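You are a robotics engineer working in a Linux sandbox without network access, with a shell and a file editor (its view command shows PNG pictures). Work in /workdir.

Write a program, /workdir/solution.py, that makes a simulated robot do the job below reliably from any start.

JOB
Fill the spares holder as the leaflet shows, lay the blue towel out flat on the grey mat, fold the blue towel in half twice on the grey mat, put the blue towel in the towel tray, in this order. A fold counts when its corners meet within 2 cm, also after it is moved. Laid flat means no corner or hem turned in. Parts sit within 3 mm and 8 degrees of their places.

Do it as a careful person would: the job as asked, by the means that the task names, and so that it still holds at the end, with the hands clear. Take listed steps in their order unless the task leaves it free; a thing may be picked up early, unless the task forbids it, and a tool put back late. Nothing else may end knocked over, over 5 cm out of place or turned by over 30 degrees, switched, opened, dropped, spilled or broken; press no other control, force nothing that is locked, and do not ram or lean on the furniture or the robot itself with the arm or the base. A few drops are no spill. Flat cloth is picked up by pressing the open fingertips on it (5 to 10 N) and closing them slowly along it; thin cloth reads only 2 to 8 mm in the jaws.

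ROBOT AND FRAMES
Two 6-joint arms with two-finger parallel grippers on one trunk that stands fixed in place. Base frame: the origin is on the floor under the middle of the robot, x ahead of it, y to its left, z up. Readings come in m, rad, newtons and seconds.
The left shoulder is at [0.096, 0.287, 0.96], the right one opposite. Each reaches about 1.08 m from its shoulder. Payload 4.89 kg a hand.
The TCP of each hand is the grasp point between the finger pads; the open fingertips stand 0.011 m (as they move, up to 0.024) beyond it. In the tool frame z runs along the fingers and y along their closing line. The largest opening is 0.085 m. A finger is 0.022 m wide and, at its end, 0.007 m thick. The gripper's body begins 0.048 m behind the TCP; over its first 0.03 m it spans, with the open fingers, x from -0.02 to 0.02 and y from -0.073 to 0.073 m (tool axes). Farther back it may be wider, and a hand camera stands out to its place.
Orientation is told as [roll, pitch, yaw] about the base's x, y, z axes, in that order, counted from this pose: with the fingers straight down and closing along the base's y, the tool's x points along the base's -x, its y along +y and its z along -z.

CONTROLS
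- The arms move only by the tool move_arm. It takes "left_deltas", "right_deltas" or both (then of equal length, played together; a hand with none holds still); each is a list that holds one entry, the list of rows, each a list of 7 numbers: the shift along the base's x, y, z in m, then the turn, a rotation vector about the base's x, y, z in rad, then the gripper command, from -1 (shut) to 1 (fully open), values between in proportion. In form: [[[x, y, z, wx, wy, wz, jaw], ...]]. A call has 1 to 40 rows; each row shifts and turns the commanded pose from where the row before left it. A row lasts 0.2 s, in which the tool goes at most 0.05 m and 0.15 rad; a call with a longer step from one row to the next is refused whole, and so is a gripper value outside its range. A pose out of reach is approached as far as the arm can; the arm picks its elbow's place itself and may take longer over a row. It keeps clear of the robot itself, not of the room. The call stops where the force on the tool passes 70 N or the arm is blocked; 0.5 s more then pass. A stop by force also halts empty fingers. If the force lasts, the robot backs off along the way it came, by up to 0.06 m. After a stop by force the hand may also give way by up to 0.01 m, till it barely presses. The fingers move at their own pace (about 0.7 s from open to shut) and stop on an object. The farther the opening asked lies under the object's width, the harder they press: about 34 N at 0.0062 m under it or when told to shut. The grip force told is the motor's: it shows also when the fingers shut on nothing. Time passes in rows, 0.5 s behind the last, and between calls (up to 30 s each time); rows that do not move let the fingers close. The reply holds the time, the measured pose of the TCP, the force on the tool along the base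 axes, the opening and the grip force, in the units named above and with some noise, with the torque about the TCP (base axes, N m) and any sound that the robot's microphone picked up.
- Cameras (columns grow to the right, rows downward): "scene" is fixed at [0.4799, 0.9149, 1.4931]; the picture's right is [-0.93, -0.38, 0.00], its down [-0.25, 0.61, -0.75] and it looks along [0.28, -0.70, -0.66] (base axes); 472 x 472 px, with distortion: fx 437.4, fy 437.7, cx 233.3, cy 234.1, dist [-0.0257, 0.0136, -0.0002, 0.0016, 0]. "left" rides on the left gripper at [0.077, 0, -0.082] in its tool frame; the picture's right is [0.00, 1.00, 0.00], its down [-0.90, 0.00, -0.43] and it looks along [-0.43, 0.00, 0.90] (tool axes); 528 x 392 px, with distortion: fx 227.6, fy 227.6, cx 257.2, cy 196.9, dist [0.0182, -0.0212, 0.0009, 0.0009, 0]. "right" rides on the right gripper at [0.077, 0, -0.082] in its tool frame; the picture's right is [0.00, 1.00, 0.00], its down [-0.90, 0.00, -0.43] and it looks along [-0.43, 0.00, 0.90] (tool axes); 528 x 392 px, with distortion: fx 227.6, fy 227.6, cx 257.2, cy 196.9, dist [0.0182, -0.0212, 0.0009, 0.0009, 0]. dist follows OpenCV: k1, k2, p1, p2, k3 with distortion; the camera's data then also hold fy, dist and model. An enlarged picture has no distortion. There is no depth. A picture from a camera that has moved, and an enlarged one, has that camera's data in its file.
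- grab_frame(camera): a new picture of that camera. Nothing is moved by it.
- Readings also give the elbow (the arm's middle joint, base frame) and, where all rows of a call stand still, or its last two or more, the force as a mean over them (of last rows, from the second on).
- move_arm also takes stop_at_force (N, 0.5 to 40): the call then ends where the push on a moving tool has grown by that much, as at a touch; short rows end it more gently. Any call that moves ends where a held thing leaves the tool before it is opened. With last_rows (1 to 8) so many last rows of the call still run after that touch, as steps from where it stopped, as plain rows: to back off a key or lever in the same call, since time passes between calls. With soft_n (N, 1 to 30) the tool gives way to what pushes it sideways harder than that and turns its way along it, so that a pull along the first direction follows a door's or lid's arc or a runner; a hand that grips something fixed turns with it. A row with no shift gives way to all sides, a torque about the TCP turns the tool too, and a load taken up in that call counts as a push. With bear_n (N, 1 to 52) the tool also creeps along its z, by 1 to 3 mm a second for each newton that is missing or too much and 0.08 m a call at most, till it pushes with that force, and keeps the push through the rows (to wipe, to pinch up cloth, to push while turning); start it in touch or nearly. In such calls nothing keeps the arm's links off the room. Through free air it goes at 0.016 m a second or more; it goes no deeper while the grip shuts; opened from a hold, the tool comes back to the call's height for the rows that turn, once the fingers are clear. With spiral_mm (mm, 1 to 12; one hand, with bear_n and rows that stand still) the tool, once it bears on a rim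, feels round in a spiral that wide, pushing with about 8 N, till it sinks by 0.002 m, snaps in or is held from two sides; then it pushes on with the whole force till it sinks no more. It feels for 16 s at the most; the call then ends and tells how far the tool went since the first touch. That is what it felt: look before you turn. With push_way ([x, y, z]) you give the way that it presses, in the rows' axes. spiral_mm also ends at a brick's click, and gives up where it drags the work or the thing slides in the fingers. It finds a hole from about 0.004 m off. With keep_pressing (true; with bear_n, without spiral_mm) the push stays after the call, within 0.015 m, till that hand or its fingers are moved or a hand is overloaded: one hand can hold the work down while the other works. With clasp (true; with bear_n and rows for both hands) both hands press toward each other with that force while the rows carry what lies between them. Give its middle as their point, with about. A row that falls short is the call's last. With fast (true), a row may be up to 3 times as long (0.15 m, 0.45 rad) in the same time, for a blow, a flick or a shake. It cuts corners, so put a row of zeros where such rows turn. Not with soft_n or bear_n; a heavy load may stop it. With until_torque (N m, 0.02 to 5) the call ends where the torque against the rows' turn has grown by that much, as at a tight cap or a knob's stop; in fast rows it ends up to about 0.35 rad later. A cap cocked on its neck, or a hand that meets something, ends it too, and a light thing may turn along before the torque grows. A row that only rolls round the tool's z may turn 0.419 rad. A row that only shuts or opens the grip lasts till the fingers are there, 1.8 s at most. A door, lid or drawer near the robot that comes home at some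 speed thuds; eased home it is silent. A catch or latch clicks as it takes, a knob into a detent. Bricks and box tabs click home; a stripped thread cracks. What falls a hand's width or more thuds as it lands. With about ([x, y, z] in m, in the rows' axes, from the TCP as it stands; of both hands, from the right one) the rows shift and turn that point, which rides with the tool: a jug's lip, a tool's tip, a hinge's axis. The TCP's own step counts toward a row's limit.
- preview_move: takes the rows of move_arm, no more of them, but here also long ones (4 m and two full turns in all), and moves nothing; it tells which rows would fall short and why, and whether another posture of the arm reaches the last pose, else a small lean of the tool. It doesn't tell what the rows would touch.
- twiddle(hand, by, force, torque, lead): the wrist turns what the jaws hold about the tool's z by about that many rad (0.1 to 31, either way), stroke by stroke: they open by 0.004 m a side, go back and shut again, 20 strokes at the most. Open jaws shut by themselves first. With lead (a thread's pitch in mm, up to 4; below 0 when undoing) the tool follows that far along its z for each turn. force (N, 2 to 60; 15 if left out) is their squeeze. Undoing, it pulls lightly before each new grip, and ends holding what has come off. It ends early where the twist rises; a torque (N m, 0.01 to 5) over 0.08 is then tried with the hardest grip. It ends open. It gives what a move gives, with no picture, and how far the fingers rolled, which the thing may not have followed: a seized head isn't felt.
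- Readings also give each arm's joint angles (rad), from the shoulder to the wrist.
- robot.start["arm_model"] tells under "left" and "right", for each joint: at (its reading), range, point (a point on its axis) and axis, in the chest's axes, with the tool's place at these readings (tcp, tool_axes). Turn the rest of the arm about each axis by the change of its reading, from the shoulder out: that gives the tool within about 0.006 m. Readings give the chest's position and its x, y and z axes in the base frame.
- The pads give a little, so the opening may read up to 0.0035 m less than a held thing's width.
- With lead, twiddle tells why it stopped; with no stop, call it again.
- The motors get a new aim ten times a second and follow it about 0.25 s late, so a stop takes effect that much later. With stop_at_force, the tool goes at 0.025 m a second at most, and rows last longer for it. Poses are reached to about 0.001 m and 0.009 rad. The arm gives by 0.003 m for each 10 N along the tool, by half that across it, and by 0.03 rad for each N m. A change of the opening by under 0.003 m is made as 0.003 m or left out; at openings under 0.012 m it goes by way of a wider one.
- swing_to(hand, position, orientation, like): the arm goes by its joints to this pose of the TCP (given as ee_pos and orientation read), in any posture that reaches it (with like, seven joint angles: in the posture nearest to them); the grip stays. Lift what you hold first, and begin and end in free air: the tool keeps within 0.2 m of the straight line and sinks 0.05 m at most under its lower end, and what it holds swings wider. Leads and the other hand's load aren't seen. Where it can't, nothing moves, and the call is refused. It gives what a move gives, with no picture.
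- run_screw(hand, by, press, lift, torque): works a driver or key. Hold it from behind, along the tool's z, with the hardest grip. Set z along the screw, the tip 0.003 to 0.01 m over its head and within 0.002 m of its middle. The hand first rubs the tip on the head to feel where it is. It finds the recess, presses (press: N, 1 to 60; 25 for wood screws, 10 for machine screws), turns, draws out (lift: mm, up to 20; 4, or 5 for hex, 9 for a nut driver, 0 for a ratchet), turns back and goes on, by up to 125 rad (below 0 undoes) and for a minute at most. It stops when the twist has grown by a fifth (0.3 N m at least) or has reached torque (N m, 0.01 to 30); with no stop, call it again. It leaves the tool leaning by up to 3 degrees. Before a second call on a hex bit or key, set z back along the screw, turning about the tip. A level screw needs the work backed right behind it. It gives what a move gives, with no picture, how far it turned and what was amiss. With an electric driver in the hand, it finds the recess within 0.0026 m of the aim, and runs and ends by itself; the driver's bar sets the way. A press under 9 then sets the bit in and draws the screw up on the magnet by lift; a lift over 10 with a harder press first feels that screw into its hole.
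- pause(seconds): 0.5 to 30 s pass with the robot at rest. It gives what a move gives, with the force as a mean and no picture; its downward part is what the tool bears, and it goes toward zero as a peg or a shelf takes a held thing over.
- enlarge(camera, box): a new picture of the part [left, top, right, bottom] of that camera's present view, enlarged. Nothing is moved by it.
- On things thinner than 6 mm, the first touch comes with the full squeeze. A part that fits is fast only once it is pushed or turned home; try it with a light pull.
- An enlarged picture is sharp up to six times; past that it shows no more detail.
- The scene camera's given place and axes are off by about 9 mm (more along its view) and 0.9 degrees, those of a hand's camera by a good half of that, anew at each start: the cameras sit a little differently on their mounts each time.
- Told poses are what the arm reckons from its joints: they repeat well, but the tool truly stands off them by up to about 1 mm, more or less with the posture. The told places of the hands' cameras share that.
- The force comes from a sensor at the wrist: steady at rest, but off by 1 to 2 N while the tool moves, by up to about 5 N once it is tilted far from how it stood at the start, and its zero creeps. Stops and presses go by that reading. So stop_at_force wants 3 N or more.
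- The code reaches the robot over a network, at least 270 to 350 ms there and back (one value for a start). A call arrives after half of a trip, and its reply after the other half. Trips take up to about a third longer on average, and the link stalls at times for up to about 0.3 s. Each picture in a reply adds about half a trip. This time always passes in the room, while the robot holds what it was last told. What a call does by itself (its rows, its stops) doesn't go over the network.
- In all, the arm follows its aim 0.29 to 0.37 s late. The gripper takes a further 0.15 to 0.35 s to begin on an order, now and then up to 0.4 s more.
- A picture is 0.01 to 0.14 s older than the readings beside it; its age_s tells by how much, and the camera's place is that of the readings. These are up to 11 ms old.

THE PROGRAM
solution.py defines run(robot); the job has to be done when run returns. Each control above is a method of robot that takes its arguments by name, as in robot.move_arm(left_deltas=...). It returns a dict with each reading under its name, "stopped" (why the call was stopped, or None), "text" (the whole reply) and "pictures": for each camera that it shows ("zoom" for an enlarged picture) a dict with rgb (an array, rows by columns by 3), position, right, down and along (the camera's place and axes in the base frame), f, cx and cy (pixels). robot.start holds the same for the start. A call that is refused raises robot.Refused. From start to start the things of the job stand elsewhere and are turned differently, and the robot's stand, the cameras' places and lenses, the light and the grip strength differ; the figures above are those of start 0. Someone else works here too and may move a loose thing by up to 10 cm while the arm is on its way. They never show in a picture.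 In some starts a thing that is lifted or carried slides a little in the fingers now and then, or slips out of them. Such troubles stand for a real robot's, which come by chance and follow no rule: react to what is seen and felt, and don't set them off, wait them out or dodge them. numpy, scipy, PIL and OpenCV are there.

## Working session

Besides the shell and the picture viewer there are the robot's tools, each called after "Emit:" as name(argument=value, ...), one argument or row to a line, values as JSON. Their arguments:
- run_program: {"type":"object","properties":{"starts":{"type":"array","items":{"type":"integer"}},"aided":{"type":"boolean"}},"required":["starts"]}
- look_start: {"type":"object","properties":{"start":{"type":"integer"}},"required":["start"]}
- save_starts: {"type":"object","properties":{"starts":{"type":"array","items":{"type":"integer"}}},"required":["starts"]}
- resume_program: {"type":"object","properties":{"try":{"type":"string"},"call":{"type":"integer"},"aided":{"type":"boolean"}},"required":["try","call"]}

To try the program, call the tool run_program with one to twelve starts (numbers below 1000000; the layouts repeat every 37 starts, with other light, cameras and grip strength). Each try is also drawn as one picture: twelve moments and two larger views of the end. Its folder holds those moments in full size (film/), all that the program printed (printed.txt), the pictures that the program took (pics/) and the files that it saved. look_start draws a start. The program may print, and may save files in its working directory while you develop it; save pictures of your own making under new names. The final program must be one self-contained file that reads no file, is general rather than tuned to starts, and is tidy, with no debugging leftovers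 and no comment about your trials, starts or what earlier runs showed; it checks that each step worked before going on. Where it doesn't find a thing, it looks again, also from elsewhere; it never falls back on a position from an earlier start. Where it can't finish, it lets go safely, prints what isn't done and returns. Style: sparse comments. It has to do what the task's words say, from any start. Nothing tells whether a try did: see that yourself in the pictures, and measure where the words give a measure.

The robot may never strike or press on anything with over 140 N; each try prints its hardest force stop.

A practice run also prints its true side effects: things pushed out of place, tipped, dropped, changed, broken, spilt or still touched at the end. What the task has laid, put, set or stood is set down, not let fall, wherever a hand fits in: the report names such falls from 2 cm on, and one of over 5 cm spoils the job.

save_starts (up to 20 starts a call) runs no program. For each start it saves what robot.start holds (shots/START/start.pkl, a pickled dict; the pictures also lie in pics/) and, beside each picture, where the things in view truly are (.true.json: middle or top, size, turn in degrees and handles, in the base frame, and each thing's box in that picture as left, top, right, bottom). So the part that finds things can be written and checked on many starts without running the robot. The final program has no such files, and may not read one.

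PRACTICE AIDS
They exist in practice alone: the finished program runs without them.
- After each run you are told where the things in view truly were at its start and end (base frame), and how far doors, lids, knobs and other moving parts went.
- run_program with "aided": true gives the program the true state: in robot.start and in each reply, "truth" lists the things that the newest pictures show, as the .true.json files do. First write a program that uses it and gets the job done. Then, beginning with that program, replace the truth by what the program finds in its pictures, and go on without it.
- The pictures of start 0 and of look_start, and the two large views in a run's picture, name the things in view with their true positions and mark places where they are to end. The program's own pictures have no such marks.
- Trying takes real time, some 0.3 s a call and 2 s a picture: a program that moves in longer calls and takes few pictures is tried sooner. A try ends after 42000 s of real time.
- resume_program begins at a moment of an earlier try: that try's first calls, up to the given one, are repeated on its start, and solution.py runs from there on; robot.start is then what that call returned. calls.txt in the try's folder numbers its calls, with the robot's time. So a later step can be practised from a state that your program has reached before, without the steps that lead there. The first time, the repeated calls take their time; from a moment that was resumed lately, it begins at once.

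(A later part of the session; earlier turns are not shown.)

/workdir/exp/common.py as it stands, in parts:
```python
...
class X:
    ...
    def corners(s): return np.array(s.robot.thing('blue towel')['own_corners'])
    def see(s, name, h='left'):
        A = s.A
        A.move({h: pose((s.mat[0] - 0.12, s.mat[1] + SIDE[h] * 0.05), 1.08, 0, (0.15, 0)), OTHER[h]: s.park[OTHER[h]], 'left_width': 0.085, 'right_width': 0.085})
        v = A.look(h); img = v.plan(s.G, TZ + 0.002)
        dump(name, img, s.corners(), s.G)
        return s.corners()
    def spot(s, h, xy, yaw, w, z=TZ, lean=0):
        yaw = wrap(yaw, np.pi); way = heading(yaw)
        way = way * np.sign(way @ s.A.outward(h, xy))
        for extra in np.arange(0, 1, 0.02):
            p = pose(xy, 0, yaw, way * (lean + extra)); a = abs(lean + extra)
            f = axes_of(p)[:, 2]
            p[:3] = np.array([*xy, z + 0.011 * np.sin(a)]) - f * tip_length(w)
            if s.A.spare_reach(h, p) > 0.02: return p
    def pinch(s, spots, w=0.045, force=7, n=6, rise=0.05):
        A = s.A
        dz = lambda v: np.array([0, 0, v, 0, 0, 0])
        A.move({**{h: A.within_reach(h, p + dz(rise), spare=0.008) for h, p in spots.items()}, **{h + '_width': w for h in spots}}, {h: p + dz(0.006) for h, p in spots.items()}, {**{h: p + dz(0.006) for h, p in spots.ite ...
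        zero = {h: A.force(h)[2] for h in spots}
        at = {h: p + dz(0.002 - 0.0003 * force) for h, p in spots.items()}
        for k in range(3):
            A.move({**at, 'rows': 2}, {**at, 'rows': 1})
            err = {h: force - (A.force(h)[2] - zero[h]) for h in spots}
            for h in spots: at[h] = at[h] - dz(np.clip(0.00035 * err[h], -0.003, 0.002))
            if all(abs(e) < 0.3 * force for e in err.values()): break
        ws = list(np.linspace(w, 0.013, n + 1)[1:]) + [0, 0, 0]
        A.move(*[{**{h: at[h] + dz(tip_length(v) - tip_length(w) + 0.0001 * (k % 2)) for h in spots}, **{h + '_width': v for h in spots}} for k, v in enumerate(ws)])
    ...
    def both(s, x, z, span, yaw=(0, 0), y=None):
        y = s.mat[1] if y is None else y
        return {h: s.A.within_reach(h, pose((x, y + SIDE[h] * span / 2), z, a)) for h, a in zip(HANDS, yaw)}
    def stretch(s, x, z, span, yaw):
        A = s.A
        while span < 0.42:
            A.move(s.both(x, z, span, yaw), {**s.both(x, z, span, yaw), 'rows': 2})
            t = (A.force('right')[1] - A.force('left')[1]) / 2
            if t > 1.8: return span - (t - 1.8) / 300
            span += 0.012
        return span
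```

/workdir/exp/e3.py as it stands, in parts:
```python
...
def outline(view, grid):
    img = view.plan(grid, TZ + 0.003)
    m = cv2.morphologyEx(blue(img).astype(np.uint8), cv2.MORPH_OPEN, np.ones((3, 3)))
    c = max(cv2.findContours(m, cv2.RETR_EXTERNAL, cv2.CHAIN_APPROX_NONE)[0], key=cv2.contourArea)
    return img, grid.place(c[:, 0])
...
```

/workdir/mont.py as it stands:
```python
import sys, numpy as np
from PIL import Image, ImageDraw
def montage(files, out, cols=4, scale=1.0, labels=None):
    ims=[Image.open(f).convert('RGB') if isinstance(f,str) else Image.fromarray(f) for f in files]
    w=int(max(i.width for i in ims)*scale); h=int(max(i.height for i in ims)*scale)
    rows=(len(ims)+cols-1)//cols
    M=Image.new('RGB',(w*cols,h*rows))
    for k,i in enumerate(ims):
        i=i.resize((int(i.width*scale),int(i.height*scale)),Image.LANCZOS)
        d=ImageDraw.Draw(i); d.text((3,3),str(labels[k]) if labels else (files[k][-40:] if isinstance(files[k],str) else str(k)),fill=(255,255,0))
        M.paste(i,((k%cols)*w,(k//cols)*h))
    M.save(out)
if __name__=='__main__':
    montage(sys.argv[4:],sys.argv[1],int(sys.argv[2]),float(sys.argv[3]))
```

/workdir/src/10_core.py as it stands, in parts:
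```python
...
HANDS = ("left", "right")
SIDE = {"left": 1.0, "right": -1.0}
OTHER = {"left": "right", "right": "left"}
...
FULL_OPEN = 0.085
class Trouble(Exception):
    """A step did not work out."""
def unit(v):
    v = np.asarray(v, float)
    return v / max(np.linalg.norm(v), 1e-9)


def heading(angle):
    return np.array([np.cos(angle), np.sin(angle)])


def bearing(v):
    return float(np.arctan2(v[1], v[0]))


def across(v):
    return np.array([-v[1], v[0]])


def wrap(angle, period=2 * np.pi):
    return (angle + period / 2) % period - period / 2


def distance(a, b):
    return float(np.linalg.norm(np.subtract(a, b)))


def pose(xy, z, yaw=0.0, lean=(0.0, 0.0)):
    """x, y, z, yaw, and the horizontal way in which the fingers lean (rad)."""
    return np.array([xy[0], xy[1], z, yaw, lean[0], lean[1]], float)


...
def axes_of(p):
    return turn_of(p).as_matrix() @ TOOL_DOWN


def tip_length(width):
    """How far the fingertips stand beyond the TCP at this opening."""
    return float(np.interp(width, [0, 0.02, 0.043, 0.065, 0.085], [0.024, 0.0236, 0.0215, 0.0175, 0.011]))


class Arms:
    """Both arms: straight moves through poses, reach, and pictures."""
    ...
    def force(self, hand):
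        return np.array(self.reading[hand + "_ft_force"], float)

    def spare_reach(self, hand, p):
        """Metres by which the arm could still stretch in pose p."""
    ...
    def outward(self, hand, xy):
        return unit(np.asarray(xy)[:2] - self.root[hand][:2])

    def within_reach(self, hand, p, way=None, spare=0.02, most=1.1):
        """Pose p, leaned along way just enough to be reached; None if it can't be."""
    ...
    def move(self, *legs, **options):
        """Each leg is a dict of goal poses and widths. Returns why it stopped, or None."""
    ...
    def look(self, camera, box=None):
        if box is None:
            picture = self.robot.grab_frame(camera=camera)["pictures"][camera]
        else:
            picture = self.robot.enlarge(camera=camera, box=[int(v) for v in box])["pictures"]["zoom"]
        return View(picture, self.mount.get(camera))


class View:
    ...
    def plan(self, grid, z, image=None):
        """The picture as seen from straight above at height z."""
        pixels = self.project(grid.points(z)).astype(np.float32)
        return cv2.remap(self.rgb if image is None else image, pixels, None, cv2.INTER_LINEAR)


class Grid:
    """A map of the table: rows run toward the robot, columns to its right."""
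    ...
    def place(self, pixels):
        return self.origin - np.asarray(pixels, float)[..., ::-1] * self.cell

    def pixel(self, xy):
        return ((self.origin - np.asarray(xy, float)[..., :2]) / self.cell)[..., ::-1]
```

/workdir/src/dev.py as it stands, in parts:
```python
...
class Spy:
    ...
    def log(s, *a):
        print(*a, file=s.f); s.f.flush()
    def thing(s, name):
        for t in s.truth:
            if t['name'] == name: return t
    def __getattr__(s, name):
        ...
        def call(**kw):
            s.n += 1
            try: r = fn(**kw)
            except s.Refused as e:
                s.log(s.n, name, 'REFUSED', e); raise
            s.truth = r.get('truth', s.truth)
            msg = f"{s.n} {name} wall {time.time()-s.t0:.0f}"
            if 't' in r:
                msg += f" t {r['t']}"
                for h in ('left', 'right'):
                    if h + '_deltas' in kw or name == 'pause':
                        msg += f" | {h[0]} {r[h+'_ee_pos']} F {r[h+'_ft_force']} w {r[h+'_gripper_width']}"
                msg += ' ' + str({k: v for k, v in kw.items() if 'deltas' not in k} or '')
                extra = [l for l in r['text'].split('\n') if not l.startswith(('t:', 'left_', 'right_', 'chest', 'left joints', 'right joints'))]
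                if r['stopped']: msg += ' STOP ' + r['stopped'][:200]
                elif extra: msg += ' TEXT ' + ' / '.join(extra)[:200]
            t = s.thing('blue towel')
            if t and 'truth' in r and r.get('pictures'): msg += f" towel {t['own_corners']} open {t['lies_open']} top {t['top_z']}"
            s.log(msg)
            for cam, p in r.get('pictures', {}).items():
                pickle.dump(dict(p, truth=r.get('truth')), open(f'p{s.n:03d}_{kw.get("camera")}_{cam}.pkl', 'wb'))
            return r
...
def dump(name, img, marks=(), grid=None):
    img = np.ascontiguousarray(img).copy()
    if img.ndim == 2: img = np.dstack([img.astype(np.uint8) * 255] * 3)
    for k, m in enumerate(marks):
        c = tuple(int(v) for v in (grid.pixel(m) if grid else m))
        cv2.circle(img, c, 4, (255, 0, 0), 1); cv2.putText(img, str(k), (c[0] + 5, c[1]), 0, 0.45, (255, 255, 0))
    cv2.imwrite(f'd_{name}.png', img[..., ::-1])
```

View /workdir/view/a.png

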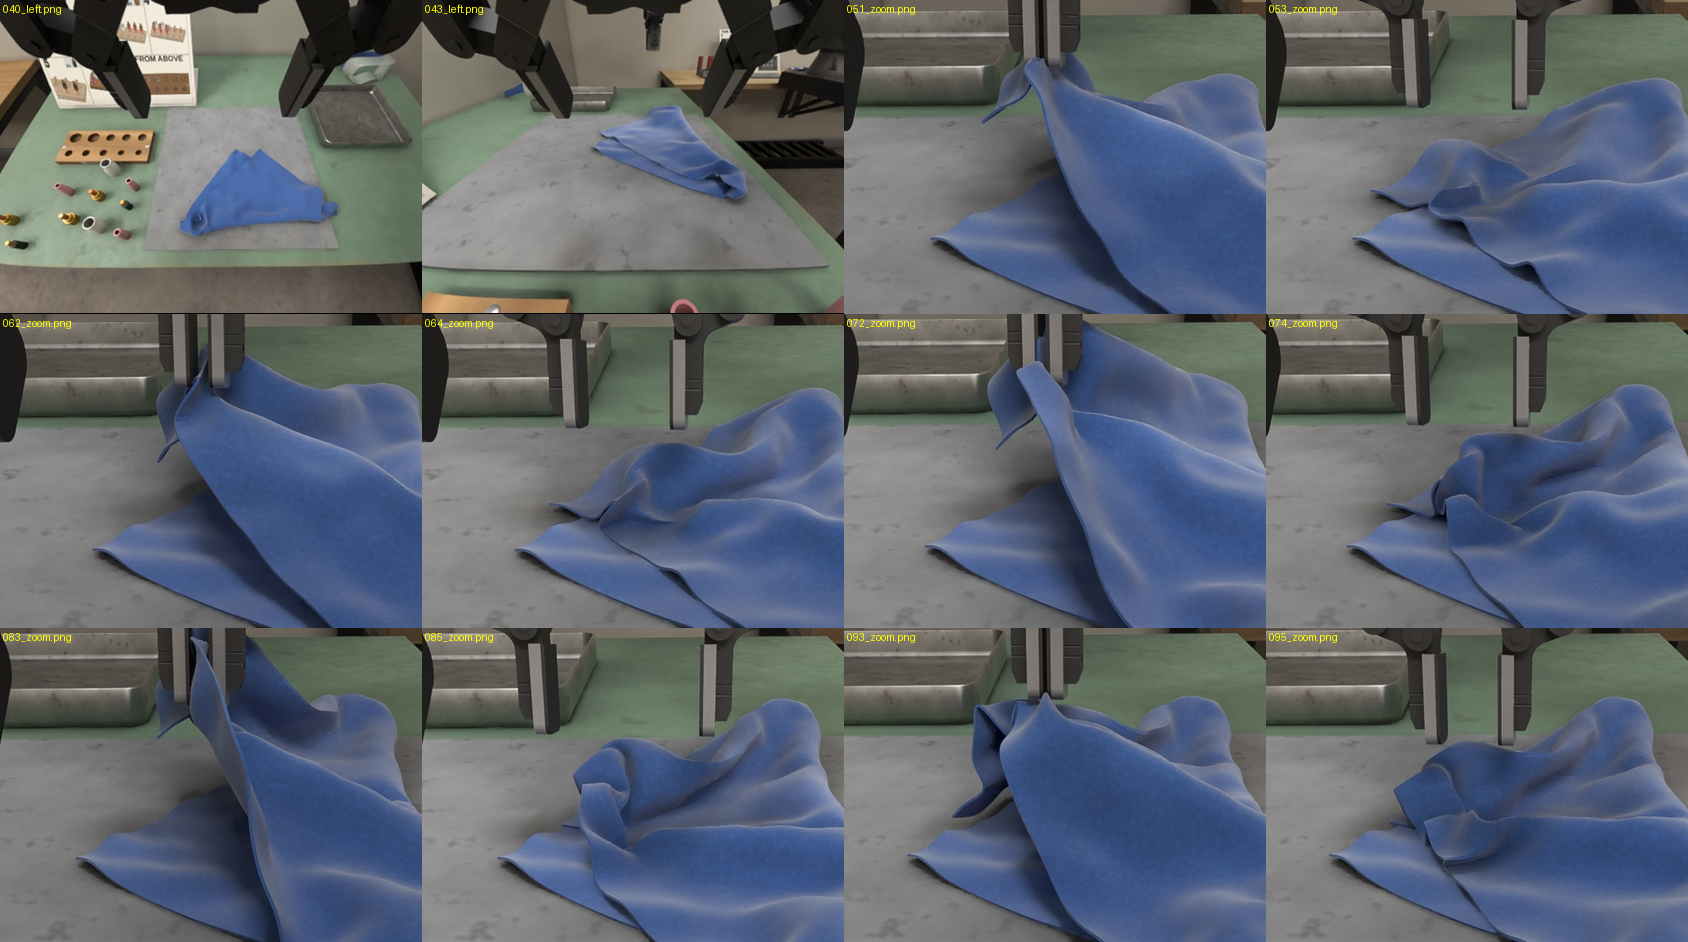

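```bash
cd /workdir
python3 - <<'E'
s=open('exp/common.py').read()
s=s.replace("w=0.045, force=7, n=6","w=0.04, force=6, n=2").replace("[1:]) + [0, 0, 0]","[1:]) + [0]")
s=s.replace("at = {h: p + dz(0.002 - 0.0003 * force)","at = {h: p + dz(0.0022 - 0.0003 * force)").replace("for k in range(3):\n            A.move({**at, 'rows': 2}, {**at, 'rows': 1})","for k in range(2):\n            A.move({**at, 'rows': 2}, {**at, 'rows': 1})").replace("0.3 * force for e","0.5 * force for e")
s=s.replace("while span < 0.42:","while span < 0.30:")
open('exp/common.py','w').write(s)
E
cat > exp/e7.py <<'E'
def run(robot):
    x = X(robot, (0.871, 0.1)); A = x.A; mat = x.mat
    x.robot.grab_frame(camera='left'); c = x.corners()[:, :2]
    A.move({'right': A.within_reach('right', pose(c[0] + [0, -0.1], 0.9)), 'left': pose(c[1] + [0, 0.1], 0.95)})
    e = unit(c[1] - c[2]); inn = across(e) * np.sign(across(e) @ (c[3] - c[2]))
    x.pinch({'right': x.spot('right', c[2] + [-0.025, 0], 0.3, 0.04), 'left': x.spot('left', c[1] - 0.04 * e + 0.01 * inn, bearing(inn), 0.04)})
    def lay(yaw, span):
        A.move(x.both(0.86, 0.9, 0.2, yaw), x.both(mat[0] + 0.05, 1.1, 0.2, yaw))
        span = x.stretch(mat[0] + 0.05, 1.1, span, yaw)
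        A.look('left')
        A.move(x.both(mat[0] + 0.12, 1.07, span, yaw), {**x.both(mat[0] - 0.08, 0.83, span, yaw), 'step': 0.03}, {**x.both(mat[0] - 0.14, 0.775, span, yaw), 'step': 0.03})
        A.look('left'); A.look('right')
        A.move({'left_width': 0.04, 'right_width': 0.04, 'rows': 1}, x.both(mat[0] - 0.14, 0.86, span, yaw))
    lay((0, 0), 0.21)
    c = x.see('a')[:, :2]
    far = sorted(sorted(c, key=lambda p: -p[0])[:2], key=lambda p: -p[1])
    if distance(*far) < 0.22: return
    e = unit(far[0] - far[1]); inn = across(e)
    A.move(x.both(0.85, 0.9, 0.3))
    x.pinch({h: x.spot(h, p - SIDE[h] * 0.026 * e + 0.012 * inn, bearing(inn), 0.04) for h, p in zip(HANDS, far)}, 0.04)
    lay((0, 0), 0.225)
    x.see('b')
E
cat src/10_core.py src/dev.py exp/common.py exp/e7.py > solution.py
cat > show.sh <<'E'
#!/bin/bash
R=$(ls -dt runs/* | head -1); echo $R; sed -E 's/move_arm//; s/grab_frame/pic/; s/wall [0-9]+ //; s/, /,/g' $R/log.txt | cut -c1-${3:-170}; tail -5 $R/printed.txt; python3 mont.py view/a.png ${1:-4} ${2:-0.8} $(ls $R/pics/*.png | grep -v /000 | tail -n +${4:-2}) $R/d_*.png; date
E
```

```text
(no output)
```

Emit:
resume_program(
  try="005_start1",
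  call=27,
  aided=true,
)

```text
start 1: the program ran to its end; ended at 118 s after 22 calls; force stops 0; side effects: none; picture: runs/010_start1/film.png
truly, at the start (base frame, m): wide torch cup middle [0.852, 0.4, 0.764], turned 67.0 degrees; wide torch cup middle [0.722, 0.393, 0.764], turned 57.0 degrees; gas lens middle [0.736, 0.456, 0.762], turned 146.0 degrees; gas lens middle [0.787, 0.414, 0.762], turned -144.0 degrees; gas lens middle [0.733, 0.592, 0.762], turned -129.0 degrees; small torch cup middle [0.798, 0.487, 0.763], turned -155.0 degrees; small torch cup middle [0.705, 0.335, 0.763], turned -107.0 degrees; small torch cup middle [0.808, 0.338, 0.763], turned -169.0 degrees; torch back cap middle [0.764, 0.343, 0.761], turned 23.0 degrees; torch back cap middle [0.684, 0.545, 0.761], turned 102.0 degrees; blue towel middle [0.762, -0.237, 0.755], its own corners [[0.732, -0.249, 0.741], [0.699, -0.292, 0.762], [0.716, -0.276, 0.753], [0.849, -0.139, 0.741]], 28% lying open; grey mat top [0.871, 0.1, 0.744], turned -90.0 degrees; towel tray top [1.021, -0.245, 0.744], turned -90.0 degrees
truly, at the end (base frame, m): wide torch cup middle [0.852, 0.4, 0.764], turned 67.0 degrees; wide torch cup middle [0.722, 0.393, 0.764], turned 57.0 degrees; gas lens middle [0.736, 0.456, 0.762], turned 146.0 degrees; gas lens middle [0.787, 0.414, 0.762], turned -144.0 degrees; gas lens middle [0.733, 0.592, 0.762], turned -129.0 degrees; small torch cup middle [0.798, 0.487, 0.763], turned -155.0 degrees; small torch cup middle [0.705, 0.335, 0.763], turned -107.0 degrees; small torch cup middle [0.808, 0.338, 0.763], turned -169.0 degrees; torch back cap middle [0.764, 0.343, 0.761], turned 23.0 degrees; torch back cap middle [0.684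, 0.545, 0.761], turned 102.0 degrees; blue towel middle [0.852, -0.047, 0.755], its own corners [[0.91, 0.054, 0.745], [0.952, -0.094, 0.745], [0.755, -0.073, 0.771], [0.857, -0.155, 0.741]], 39% lying open; grey mat top [0.871, 0.1, 0.744], turned -90.0 degrees; towel tray top [1.021, -0.245, 0.744], turned -90.0 degrees
```

```bash
cd /workdir; ./show.sh 4 0.8 150 3
```

```text
runs/010_start1
1 pic towel [[0.911,0.097,0.747],[0.729,0.214,0.747],[0.909,0.036,0.754],[0.74,-0.114,0.743]] open 0.49 top 0.775
2  t 78.9 | l [0.7292,0.3155,0.9505] F [0.0,-0.3,0.2] w 0.0851 | r [0.9111,-0.0031,0.8996] F [0.3,0.0,-0.7] w 0.0851 
3  t 81.7 | l [0.7508,0.1795,0.772] F [-0.1,-0.1,0.5] w 0.04 | r [0.88,0.0347,0.7732] F [0.4,-1.0,0.2] w 0.0403 
4  t 83.2 | l [0.7512,0.1795,0.7696] F [-0.9,0.1,7.3] w 0.04 | r [0.88,0.0349,0.7693] F [1.1,-0.7,2.7] w 0.0403 
5  t 84.8 | l [0.7512,0.1795,0.7696] F [-0.7,0.2,7.0] w 0.04 | r [0.8801,0.0349,0.7692] F [0.8,-1.2,4.3] w 0.0403 
6  t 92.3 | l [0.7512,0.1796,0.7719] F [2.0,-0.1,4.9] w 0.0 | r [0.8795,0.0362,0.7708] F [-2.0,1.7,5.1] w 0.0036 
7  t 93.8 | l [0.7973,0.1885,0.8236] F [-0.5,0.0,-0.7] w 0.0 | r [0.8711,0.0199,0.8231] F [-0.1,-0.3,-0.5] w 0.002  STOP stopped in row 3 (left hand):
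8  t 96.6 | l [0.9205,0.2048,1.1001] F [-1.2,0.1,-1.1] w 0.0 | r [0.9211,-0.005,1.1005] F [0.1,-0.3,-1.2] w 0.002 
9  t 98.2 | l [0.9208,0.2117,1.1002] F [-0.6,-0.1,-0.7] w 0.0 | r [0.9206,-0.0112,1.1006] F [1.1,-0.7,-1.6] w 0.002 
10  t 99.7 | l [0.9215,0.2175,1.0998] F [-1.0,-0.6,-0.9] w 0.0 | r [0.9204,-0.0177,1.1004] F [0.3,-0.8,-1.2] w 0.002 
11  t 101.3 | l [0.9208,0.2236,1.0998] F [-1.0,-0.4,-0.6] w 0.0 | r [0.9206,-0.0229,1.1008] F [1.0,-0.7,-1.7] w 0.002 
12  t 102.9 | l [0.9213,0.2292,1.1004] F [-0.9,-0.5,-0.6] w 0.0 | r [0.9206,-0.0294,1.101] F [0.6,-0.1,-0.7] w 0.002 
13  t 104.5 | l [0.9215,0.2352,1.1004] F [-1.2,0.0,-0.4] w 0.0 | r [0.9207,-0.0357,1.1002] F [0.8,-0.3,-2.0] w 0.002 
14  t 106.1 | l [0.9209,0.2415,1.1003] F [-1.3,-0.2,-0.5] w 0.0 | r [0.9206,-0.0412,1.1005] F [0.2,-0.7,-0.9] w 0.002 
15  t 107.7 | l [0.9215,0.2468,1.1003] F [-0.9,-0.5,-0.5] w 0.0 | r [0.9208,-0.0472,1.1004] F [0.3,-0.8,-1.1] w 0.002 
16 pic towel [[0.91,0.057,0.745],[0.943,-0.086,0.82],[0.947,-0.059,1.088],[0.984,-0.08,0.869]] open 0.13 top 1.091
17  t 112.3 | l [0.7307,0.2533,0.7754] F [0.5,0.3,0.3] w 0.0 | r [0.7308,-0.0529,0.7765] F [1.7,-0.3,1.9] w 0.002 
18 pic towel [[0.91,0.054,0.745],[0.952,-0.094,0.745],[0.75,-0.066,0.759],[0.857,-0.155,0.741]] open 0.39 top 0.789
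19 pic towel [[0.91,0.054,0.745],[0.952,-0.094,0.745],[0.75,-0.066,0.759],[0.857,-0.155,0.741]] open 0.39 top 0.789
20  t 115.4 | l [0.7308,0.2531,0.8604] F [-0.1,0.1,-0.4] w 0.04 | r [0.7306,-0.053,0.8609] F [0.0,-0.9,0.2] w 0.04 
21  t 117.6 | l [0.7501,0.1498,1.0805] F [-0.6,0.1,-0.8] w 0.0851 | r [0.5995,-0.2501,1.0003] F [0.5,-0.7,0.5] w 0.0848 
22 pic towel [[0.91,0.054,0.745],[0.952,-0.094,0.745],[0.755,-0.073,0.771],[0.857,-0.155,0.741]] open 0.39 top 0.788
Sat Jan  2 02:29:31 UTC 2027
```

View /workdir/view/a.png

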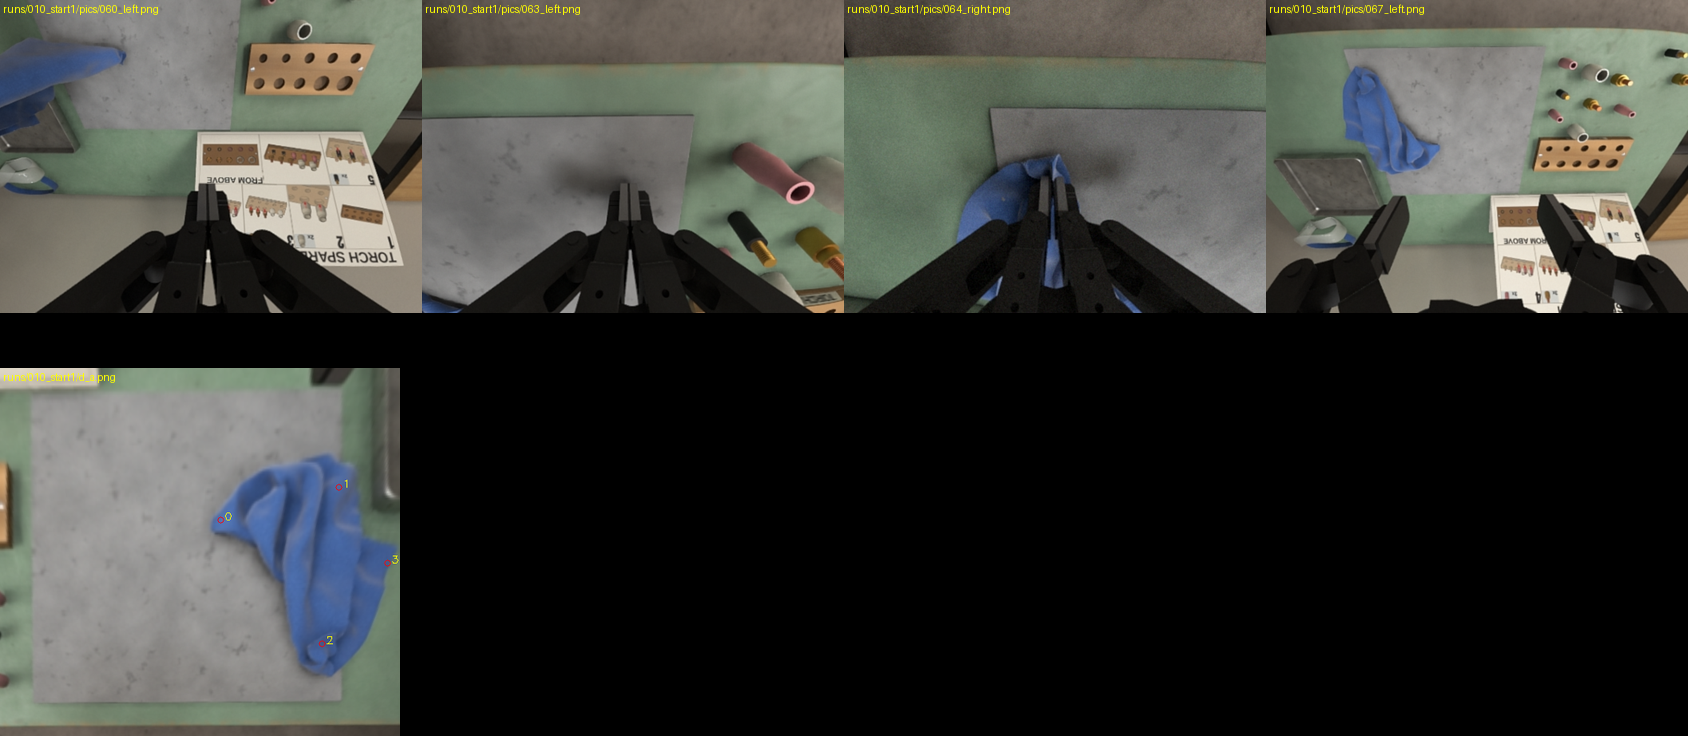

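```bash
cd /workdir; cat > src/40_cloth.py <<'E'


TOWEL = 0.30
MAT = 0.39
HELD = 0.0011


def raised(p, dz):
    return p + np.array([0, 0, dz, 0, 0, 0])


def blueness(rgb):
    f = cv2.GaussianBlur(rgb.astype(np.float32), (0, 0), 0.7)
    return (f[..., 2] - 0.5 * (f[..., 0] + f[..., 1])) / (f.mean(-1) + 12)


class Shape:
    """The towel's outline on the table."""

    def __init__(self, image, grid):
        self.image, self.grid = image, grid
        blue = blueness(image)
        strong = cv2.morphologyEx((blue > 0.3).astype(np.uint8), cv2.MORPH_OPEN, np.ones((5, 5)))
        labels, count = ndimage.label(strong)
        if not count:
            raise Trouble("no towel in view")
        core = labels == 1 + np.argmax(np.bincount(labels.ravel())[1:])
        rim = ndimage.binary_dilation(core, iterations=6)
        around = ndimage.binary_dilation(rim, iterations=6) & ~rim
        level = 0.55 * np.median(blue[around]) + 0.45 * np.median(blue[core])
        mask = ((blue > level) & rim | core).astype(np.uint8)
        contour = max(cv2.findContours(mask, cv2.RETR_EXTERNAL, cv2.CHAIN_APPROX_NONE)[0], key=cv2.contourArea)
        self.mask = cv2.drawContours(np.zeros_like(mask), [contour], -1, 1, -1)
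        self.outline = grid.place(contour[:, 0])
        self.share = self.mask.sum() * grid.cell ** 2 / TOWEL ** 2
        self.middle = grid.place(np.array(ndimage.center_of_mass(self.mask))[::-1])

    def tip(self, way, near=None, within=0.04):
        points = self.outline
        if near is not None:
            points = points[np.linalg.norm(points - near, axis=1) < within]
        return points[np.argmax(points @ way)] if len(points) else None

    def inward(self, point, radius=0.045):
        cells = self.grid.place(np.argwhere(self.mask)[:, ::-1])
        return unit(cells[np.linalg.norm(cells - point, axis=1) < radius].mean(0) - point)

    def hems(self):
        """Straight stretches of the outline, each as (start, end), the cloth lying on its left."""
        points = self.outline
        if cv2.contourArea(points.astype(np.float32), True) < 0:
            points = points[::-1]
        nodes = cv2.approxPolyDP(points.astype(np.float32), 0.007, True)[:, 0].astype(float)
        return list(zip(nodes, np.roll(nodes, -1, 0)))

    def corners(self):
        """Square corners with straight sides: (place, way inward)."""
        found = []
        hems = self.hems()
        for (a, b), (_, c) in zip(hems, hems[1:] + hems[:1]):
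            bend = wrap(bearing(c - b) - bearing(b - a))
            if abs(bend - np.pi / 2) < 0.4 and min(distance(a, b), distance(b, c)) > 0.035:
                way = unit(unit(a - b) + unit(c - b))
                found.append((self.tip(-way, b, 0.02), way))
        return found

    def quad(self):
        """The outline's tips toward the corners of the rectangle round it, anticlockwise."""
        box = cv2.boxPoints(cv2.minAreaRect(self.outline.astype(np.float32) * 1000)) / 1000
        box = box[np.argsort([bearing(b - box.mean(0)) for b in box])]
        ways = [unit(unit(box[k] - box[k - 1]) + unit(box[k] - box[(k + 1) % 4])) for k in range(4)]
        return np.array([self.tip(way) for way in ways])

    def is_flat(self):
        quad = self.quad()
        sides = np.linalg.norm(quad - np.roll(quad, 1, 0), axis=1)
        diagonals = np.linalg.norm(quad[:2] - quad[2:], axis=1)
        return self.share > 0.94 and sides.min() > TOWEL - 0.016 and diagonals.min() > TOWEL * 2 ** 0.5 - 0.018


class TowelWork:
    def __init__(self, arms, table_z, mat):
        self.arms, self.table_z, self.mat = arms, table_z, np.asarray(mat, float)
        self.mat_z = table_z + 0.004
        self.grid = Grid(self.mat + [0, -0.17], np.array([0.27, 0.5]), 0.001)
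        self.into = {}

    def note(self, *a):
        pass

    def floor(self, xy):
        return self.mat_z if np.abs(xy[:2] - self.mat).max() < MAT / 2 + 0.012 else self.table_z

    def reach(self, hand, xy, z, yaw=None, lean=(0, 0)):
        yaw = self.arms.aim[hand][3] if yaw is None else yaw
        goal = self.arms.within_reach(hand, pose(xy, z, yaw, lean))
        if goal is None:
            raise Trouble(f"the {hand} hand can't reach {np.round(xy, 2)}")
        return goal

    def aside(self, hand):
        return pose(self.mat * [0, 1] + [0.58, SIDE[hand] * 0.36], self.table_z + 0.3)

    def survey(self, hand, y=0.0):
        """Look at the towel from above with an empty hand."""
        arms, other = self.arms, OTHER[hand]
        above = self.reach(hand, self.mat + [-0.13, y], self.table_z + 0.34, 0, (0.15, 0))
        leg = {hand: above, hand + "_width": FULL_OPEN}
        if other not in self.into:
            leg[other] = self.aside(other)
        arms.move(leg)
        shape = Shape(arms.look(hand).plan(self.grid, self.mat_z + 0.002), self.grid)
        self.note("survey", shape)
        return shape

    def touching(self, hand, xy, yaw, width, lean=0.0):
        """The pose in which both fingertips stand at xy, leaning as little as the reach allows."""
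        way = heading(yaw) * np.sign(heading(yaw) @ self.arms.outward(hand, xy))
        for angle in np.arange(lean, 0.9, 0.02):
            p = pose(xy, 0, yaw, way * angle)
            tips = np.array([*xy, self.floor(xy) + 0.002 + 0.011 * np.sin(abs(angle))])
            p[:3] = tips - axes_of(p)[:, 2] * tip_length(width)
            if self.arms.spare_reach(hand, raised(p, 0.02)) > 0.018:
                return p
        return None

    def pinch(self, hand, xy, into, width):
        """Press the open fingertips on the cloth and close them across the way `into`."""
        arms = self.arms
        yaw = wrap(bearing(into), np.pi)
        radial = bearing(arms.outward(hand, xy))
        for turn in (0, 0.3, 0.6, 0.9, 1.6):
            spot = self.touching(hand, xy, yaw + np.clip(wrap(radial - yaw, np.pi), -turn, turn), width)
            if spot is not None and (np.hypot(*spot[4:]) < 0.55 or turn > 1):
                break
        else:
            raise Trouble(f"the {hand} hand can't reach the towel")
        above = arms.within_reach(hand, raised(spot, 0.07), spare=0.01)
        arms.move({hand: above, hand + "_width": width}, {hand: raised(spot, 0.005)})
        steps = [{hand + "_width": w} for w in ((width + 0.013) / 2, 0.013, 0)]
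        arms.move({hand: arms.aim[hand], "rows": 3}, *steps, bear_n=6)
        arms.move({hand: raised(arms.aim[hand], 0.025), "step": 0.0125})
        self.note("pinch", hand, xy, into, width, spot)
        if arms.width(hand) < HELD:
            arms.move({hand: raised(arms.aim[hand], 0.04), hand + "_width": width})
            return False
        self.into[hand] = wrap(bearing(into) - spot[3])
        return True

    def pinch_tip(self, hand, tip, into):
        for inset, width in ((0.025, 0.045), (0.035, 0.06), (0.05, 0.075)):
            if self.pinch(hand, tip + inset * into, into, width):
                return
        raise Trouble("the towel's tip would not be pinched")

    def pinch_hem(self, hand, corner, along, into):
        for shift, inset, width in ((0.027, 0.011, 0.04), (0.033, 0.016, 0.052), (0.04, 0.022, 0.065)):
            if self.pinch(hand, corner + shift * along + inset * into, into, width):
                return shift + width / 2
        raise Trouble("the towel's corner would not be pinched")

    def yaw_for(self, hand, way):
        """The yaw at which the held cloth leaves the fingers toward this bearing."""
        middle = -SIDE[hand] * 0.3
        return middle + wrap(way - self.into[hand] - middle)

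    def carry(self, *legs):
        stopped = self.arms.move(*legs)
        lost = [h for h in self.into if self.arms.width(h) < HELD]
        for h in lost:
            del self.into[h]
        if lost or stopped:
            raise Trouble(f"the towel slipped from the {lost[0]} hand" if lost else stopped)

    def let_go(self, *hands):
        arms = self.arms
        arms.move({h + "_width": 0.035 for h in hands},
                  {h: arms.within_reach(h, raised(arms.aim[h], 0.09), spare=0.01) for h in hands})
        for h in hands:
            self.into.pop(h, None)

    def trail(self):
        """Let the towel hang from the right hand and draw it out along the table."""
        x, top = self.mat[0] - 0.08, self.table_z + 0.455
        yaw = self.yaw_for("right", np.pi / 2)
        here = self.arms.aim["right"][:2]
        high = self.reach("right", (x, self.mat[1] + 0.06), top, yaw)
        self.carry({"right": self.reach("right", ((here[0] + x) / 2, here[1]), self.table_z + 0.3)},
                   {"right": self.reach("right", (x, self.mat[1] - 0.1), top, yaw)},
                   {"right": high, "step": 0.035}, {"right": high, "rows": 4},
                   {"right": self.reach("right", (x, self.mat[1] - 0.16), self.table_z + 0.27, yaw), "step": 0.04},
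                   {"right": self.reach("right", (x, self.mat[1] - 0.36), self.table_z + 0.07, yaw), "step": 0.04},
                   {"right": self.reach("right", (x, self.mat[1] - 0.40), self.table_z + 0.034, yaw), "step": 0.03})

    def pair(self, x, z, span, yaws, y=0.0):
        return {h: self.reach(h, (x, self.mat[1] + y + SIDE[h] * span / 2), z, yaws[h]) for h in HANDS}

    def stretch(self, x, z, span, most, yaws, y):
        """Draw the hands apart until the cloth between them is just taut."""
        arms = self.arms
        slack = arms.force("right")[1] - arms.force("left")[1]
        while span < most:
            span += 0.014
            self.carry({**self.pair(x, z, span, yaws, y), "rows": 1}, {**self.pair(x, z, span, yaws, y), "rows": 2})
            pull = (arms.force("right")[1] - arms.force("left")[1] - slack) / 2
            if pull > 1.3:
                return span - (pull - 1.0) / 350
        return span

    def spread(self, span, most, drop, yaws, toward, y=0.0):
        """Hang the towel between both hands and draw it out flat, ending near (-1) or far (1)."""
        arms = self.arms
        end = self.mat[0] + (0.115 if toward > 0 else -0.16)
        start = end - toward * min(drop + 0.03, 0.31)
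        top = self.mat_z + drop + 0.045
        now = min(span, distance(arms.aim["left"][:2], arms.aim["right"][:2]))
        x = self.mat[0] - 0.04
        self.carry({h: self.reach(h, arms.aim[h][:2], self.mat_z + 0.13) for h in HANDS},
                   self.pair(x, top, now, yaws, y), self.pair(x, top, span, yaws, y))
        span = self.stretch(x, top, span, most, yaws, y)
        self.note("span", span)
        hang = self.pair(start, top, span, yaws, y)
        self.carry({**hang, "step": 0.035}, {**hang, "rows": 3},
                   {**self.pair(start + toward * 0.03, top - 0.035, span, yaws, y), "step": 0.03},
                   {**self.pair(end - toward * 0.04, self.mat_z + 0.06, span, yaws, y), "step": 0.035},
                   {**self.pair(end, self.mat_z + 0.032, span, yaws, y), "step": 0.02})

    def open_out(self, shape):
        """From a heap to nearly flat: find a corner, then the diagonal, then take the top layer's corner."""
        arms = self.arms
        corners = shape.corners()
        tip = shape.outline[np.argmax(np.linalg.norm(shape.outline - shape.middle, axis=1))]
        if corners:
            tip = max(corners, key=lambda c: distance(c[0], shape.middle))[0]
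        for _ in range(3):
            arms.move({"left": self.aside("left")})
            self.pinch_tip("right", tip, shape.inward(tip))
            self.trail()
            shape = self.survey("left", 0.0)
            held = arms.aim["right"][:2]
            tip = shape.outline[np.argmax(np.linalg.norm(shape.outline - held, axis=1))]
            length = distance(tip, held)
            self.note("length", length)
            if length > 0.345:
                break
            self.let_go("right")
        else:
            raise Trouble("no corner of the towel was found")
        self.pinch_tip("left", tip, shape.inward(tip))
        yaws = {h: self.yaw_for(h, -SIDE[h] * np.pi / 2) for h in HANDS}
        self.spread(length - 0.045, 0.40, 0.215, yaws, -1, -0.02)
        self.let_go("left")
        shape = self.survey("left", 0.05)
        apex = shape.tip(np.array([1.0, 0]))
        band = shape.outline[shape.outline[:, 0] > apex[0] - 0.03]
        apex = np.array([apex[0], (band[:, 1].min() + band[:, 1].max()) / 2])
        self.pinch_tip("left", apex - [np.ptp(band[:, 1]) / 2 - 0.03, 0], np.array([-1.0, 0]))
        yaws = {"left": self.yaw_for("left", -0.75 * np.pi), "right": yaws["right"]}
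        self.spread(0.2, 0.3, 0.3, yaws, 1)
        self.let_go(*HANDS)

    def best_hem(self, shape):
        """Two clean corners of one hem, as seen by the left and the right hand, and the way inward."""
        best, corners = None, shape.corners()
        for k, (a, way_a) in enumerate(corners):
            for b, way_b in corners[:k]:
                along = unit(b - a)
                into = across(along) * np.sign(across(along) @ (shape.middle - a))
                skew = max(abs(wrap(bearing(way_a) - bearing(into + along))), abs(wrap(bearing(way_b) - bearing(into - along))))
                score = distance(a, b) - 0.05 * skew + 0.02 * abs(into[0])
                if TOWEL - 0.06 < distance(a, b) < TOWEL + 0.02 and skew < 0.5 and (best is None or score > best[0]):
                    best = (score, *((a, b) if a[1] > b[1] else (b, a)), into)
        return best and best[1:]

    def lay_by_hem(self, left, right, into):
        along = unit(left - right)
        self.arms.move({h: self.reach(h, self.mat + [-0.05, SIDE[h] * 0.2], self.mat_z + 0.2, 0) for h in HANDS})
        used = self.pinch_hem("left", left, -along, into) + self.pinch_hem("right", right, along, into)
        toward = -np.sign(across(along) @ into) * -1
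        yaws = {h: self.yaw_for(h, np.pi if toward > 0 else 0.0) for h in HANDS}
        self.spread(TOWEL - used - 0.005, TOWEL, 0.295, yaws, toward)
        self.let_go(*HANDS)

    def set_down(self):
        """Whatever is still held is drawn out on the mat and let go."""
        arms = self.arms
        for h in list(self.into):
            if arms.width(h) < HELD:
                del self.into[h]
        held = list(self.into)
        for h in HANDS:
            if h not in held:
                arms.move({h: self.reach(h, arms.aim[h][:2], max(arms.aim[h][2], self.mat_z + 0.15))}, {h: self.aside(h)})
        if held:
            y = {h: self.mat[1] + (SIDE[h] * 0.1 if len(held) == 2 else -0.02) for h in held}
            arms.move({h: self.reach(h, (self.mat[0] + 0.03, y[h]), max(arms.aim[h][2], self.mat_z + 0.08)) for h in held},
                      {h: self.reach(h, (self.mat[0] - 0.14, y[h]), self.mat_z + 0.035) for h in held})
            self.let_go(*held)

    def lay_flat(self, rounds=10):
        for _ in range(rounds):
            try:
                shape = self.survey("right", -0.1)
                if shape.is_flat():
                    return shape
                hem = self.best_hem(shape) if shape.share > 0.55 else None
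                if hem:
                    self.lay_by_hem(*hem)
                else:
                    self.open_out(shape)
            except Trouble as trouble:
                print("towel:", trouble)
                self.set_down()
        raise Trouble("the towel is not laid flat")
E
cat >> src/dev.py <<'E'
def dev_note(self, kind, *a):
    r = self.arms.robot
    t = r.thing('blue towel')
    if kind == 'survey':
        s = a[0]; q = s.quad(); img = s.image.copy()
        cv2.polylines(img, [np.int32([s.grid.pixel(h[0]) for h in s.hems()])], True, (0, 255, 0), 1)
        for c, w in s.corners(): cv2.line(img, tuple(np.int32(s.grid.pixel(c))), tuple(np.int32(s.grid.pixel(c + 0.03 * w))), (255, 255, 255), 1)
        c0 = int(np.clip(s.grid.pixel(s.middle)[0] - 270, 0, img.shape[1] - 540))
        for k, m in enumerate(t['own_corners'] if t else []):
            c = tuple(np.int32(s.grid.pixel(m))); cv2.circle(img, c, 4, (255, 0, 0), 1); cv2.putText(img, str(k), (c[0] + 5, c[1]), 0, 0.5, (255, 255, 0))
        dump(f'{r.n:03d}', img[:, c0:c0 + 540])
        r.log(f'# survey {r.n} share {s.share:.3f} truth {t and t["lies_open"]} sides', np.round(np.linalg.norm(q - np.roll(q, 1, 0), axis=1), 3), 'diag', np.round(np.linalg.norm(q[:2] - q[2:], axis=1), 3), 'flat', s.is_flat())
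    elif kind == 'pinch':
        r.log(f'# pinch {r.n}', a[0], np.round(a[1], 3), 'into', round(bearing(a[2]), 2), 'w', a[3], 'lean', round(float(np.hypot(*a[4][4:])), 2), '->', self.arms.width(a[0]))
    else:
        r.log('#', kind, r.n, *[np.round(v, 4) if isinstance(v, (float, np.ndarray)) else v for v in a])
E
cat > exp/e8.py <<'E'
TowelWork.note = dev_note
def run(robot):
    robot = Spy(robot); A = Arms(robot)
    w = TowelWork(A, 0.74, robot.thing('grey mat')['top'][:2])
    try: w.lay_flat(4)
    except Trouble as e: print(e)
E
cat src/10_core.py src/40_cloth.py src/dev.py exp/e8.py > solution.py; python3 -c "import solution"
```

```text
(no output)
```

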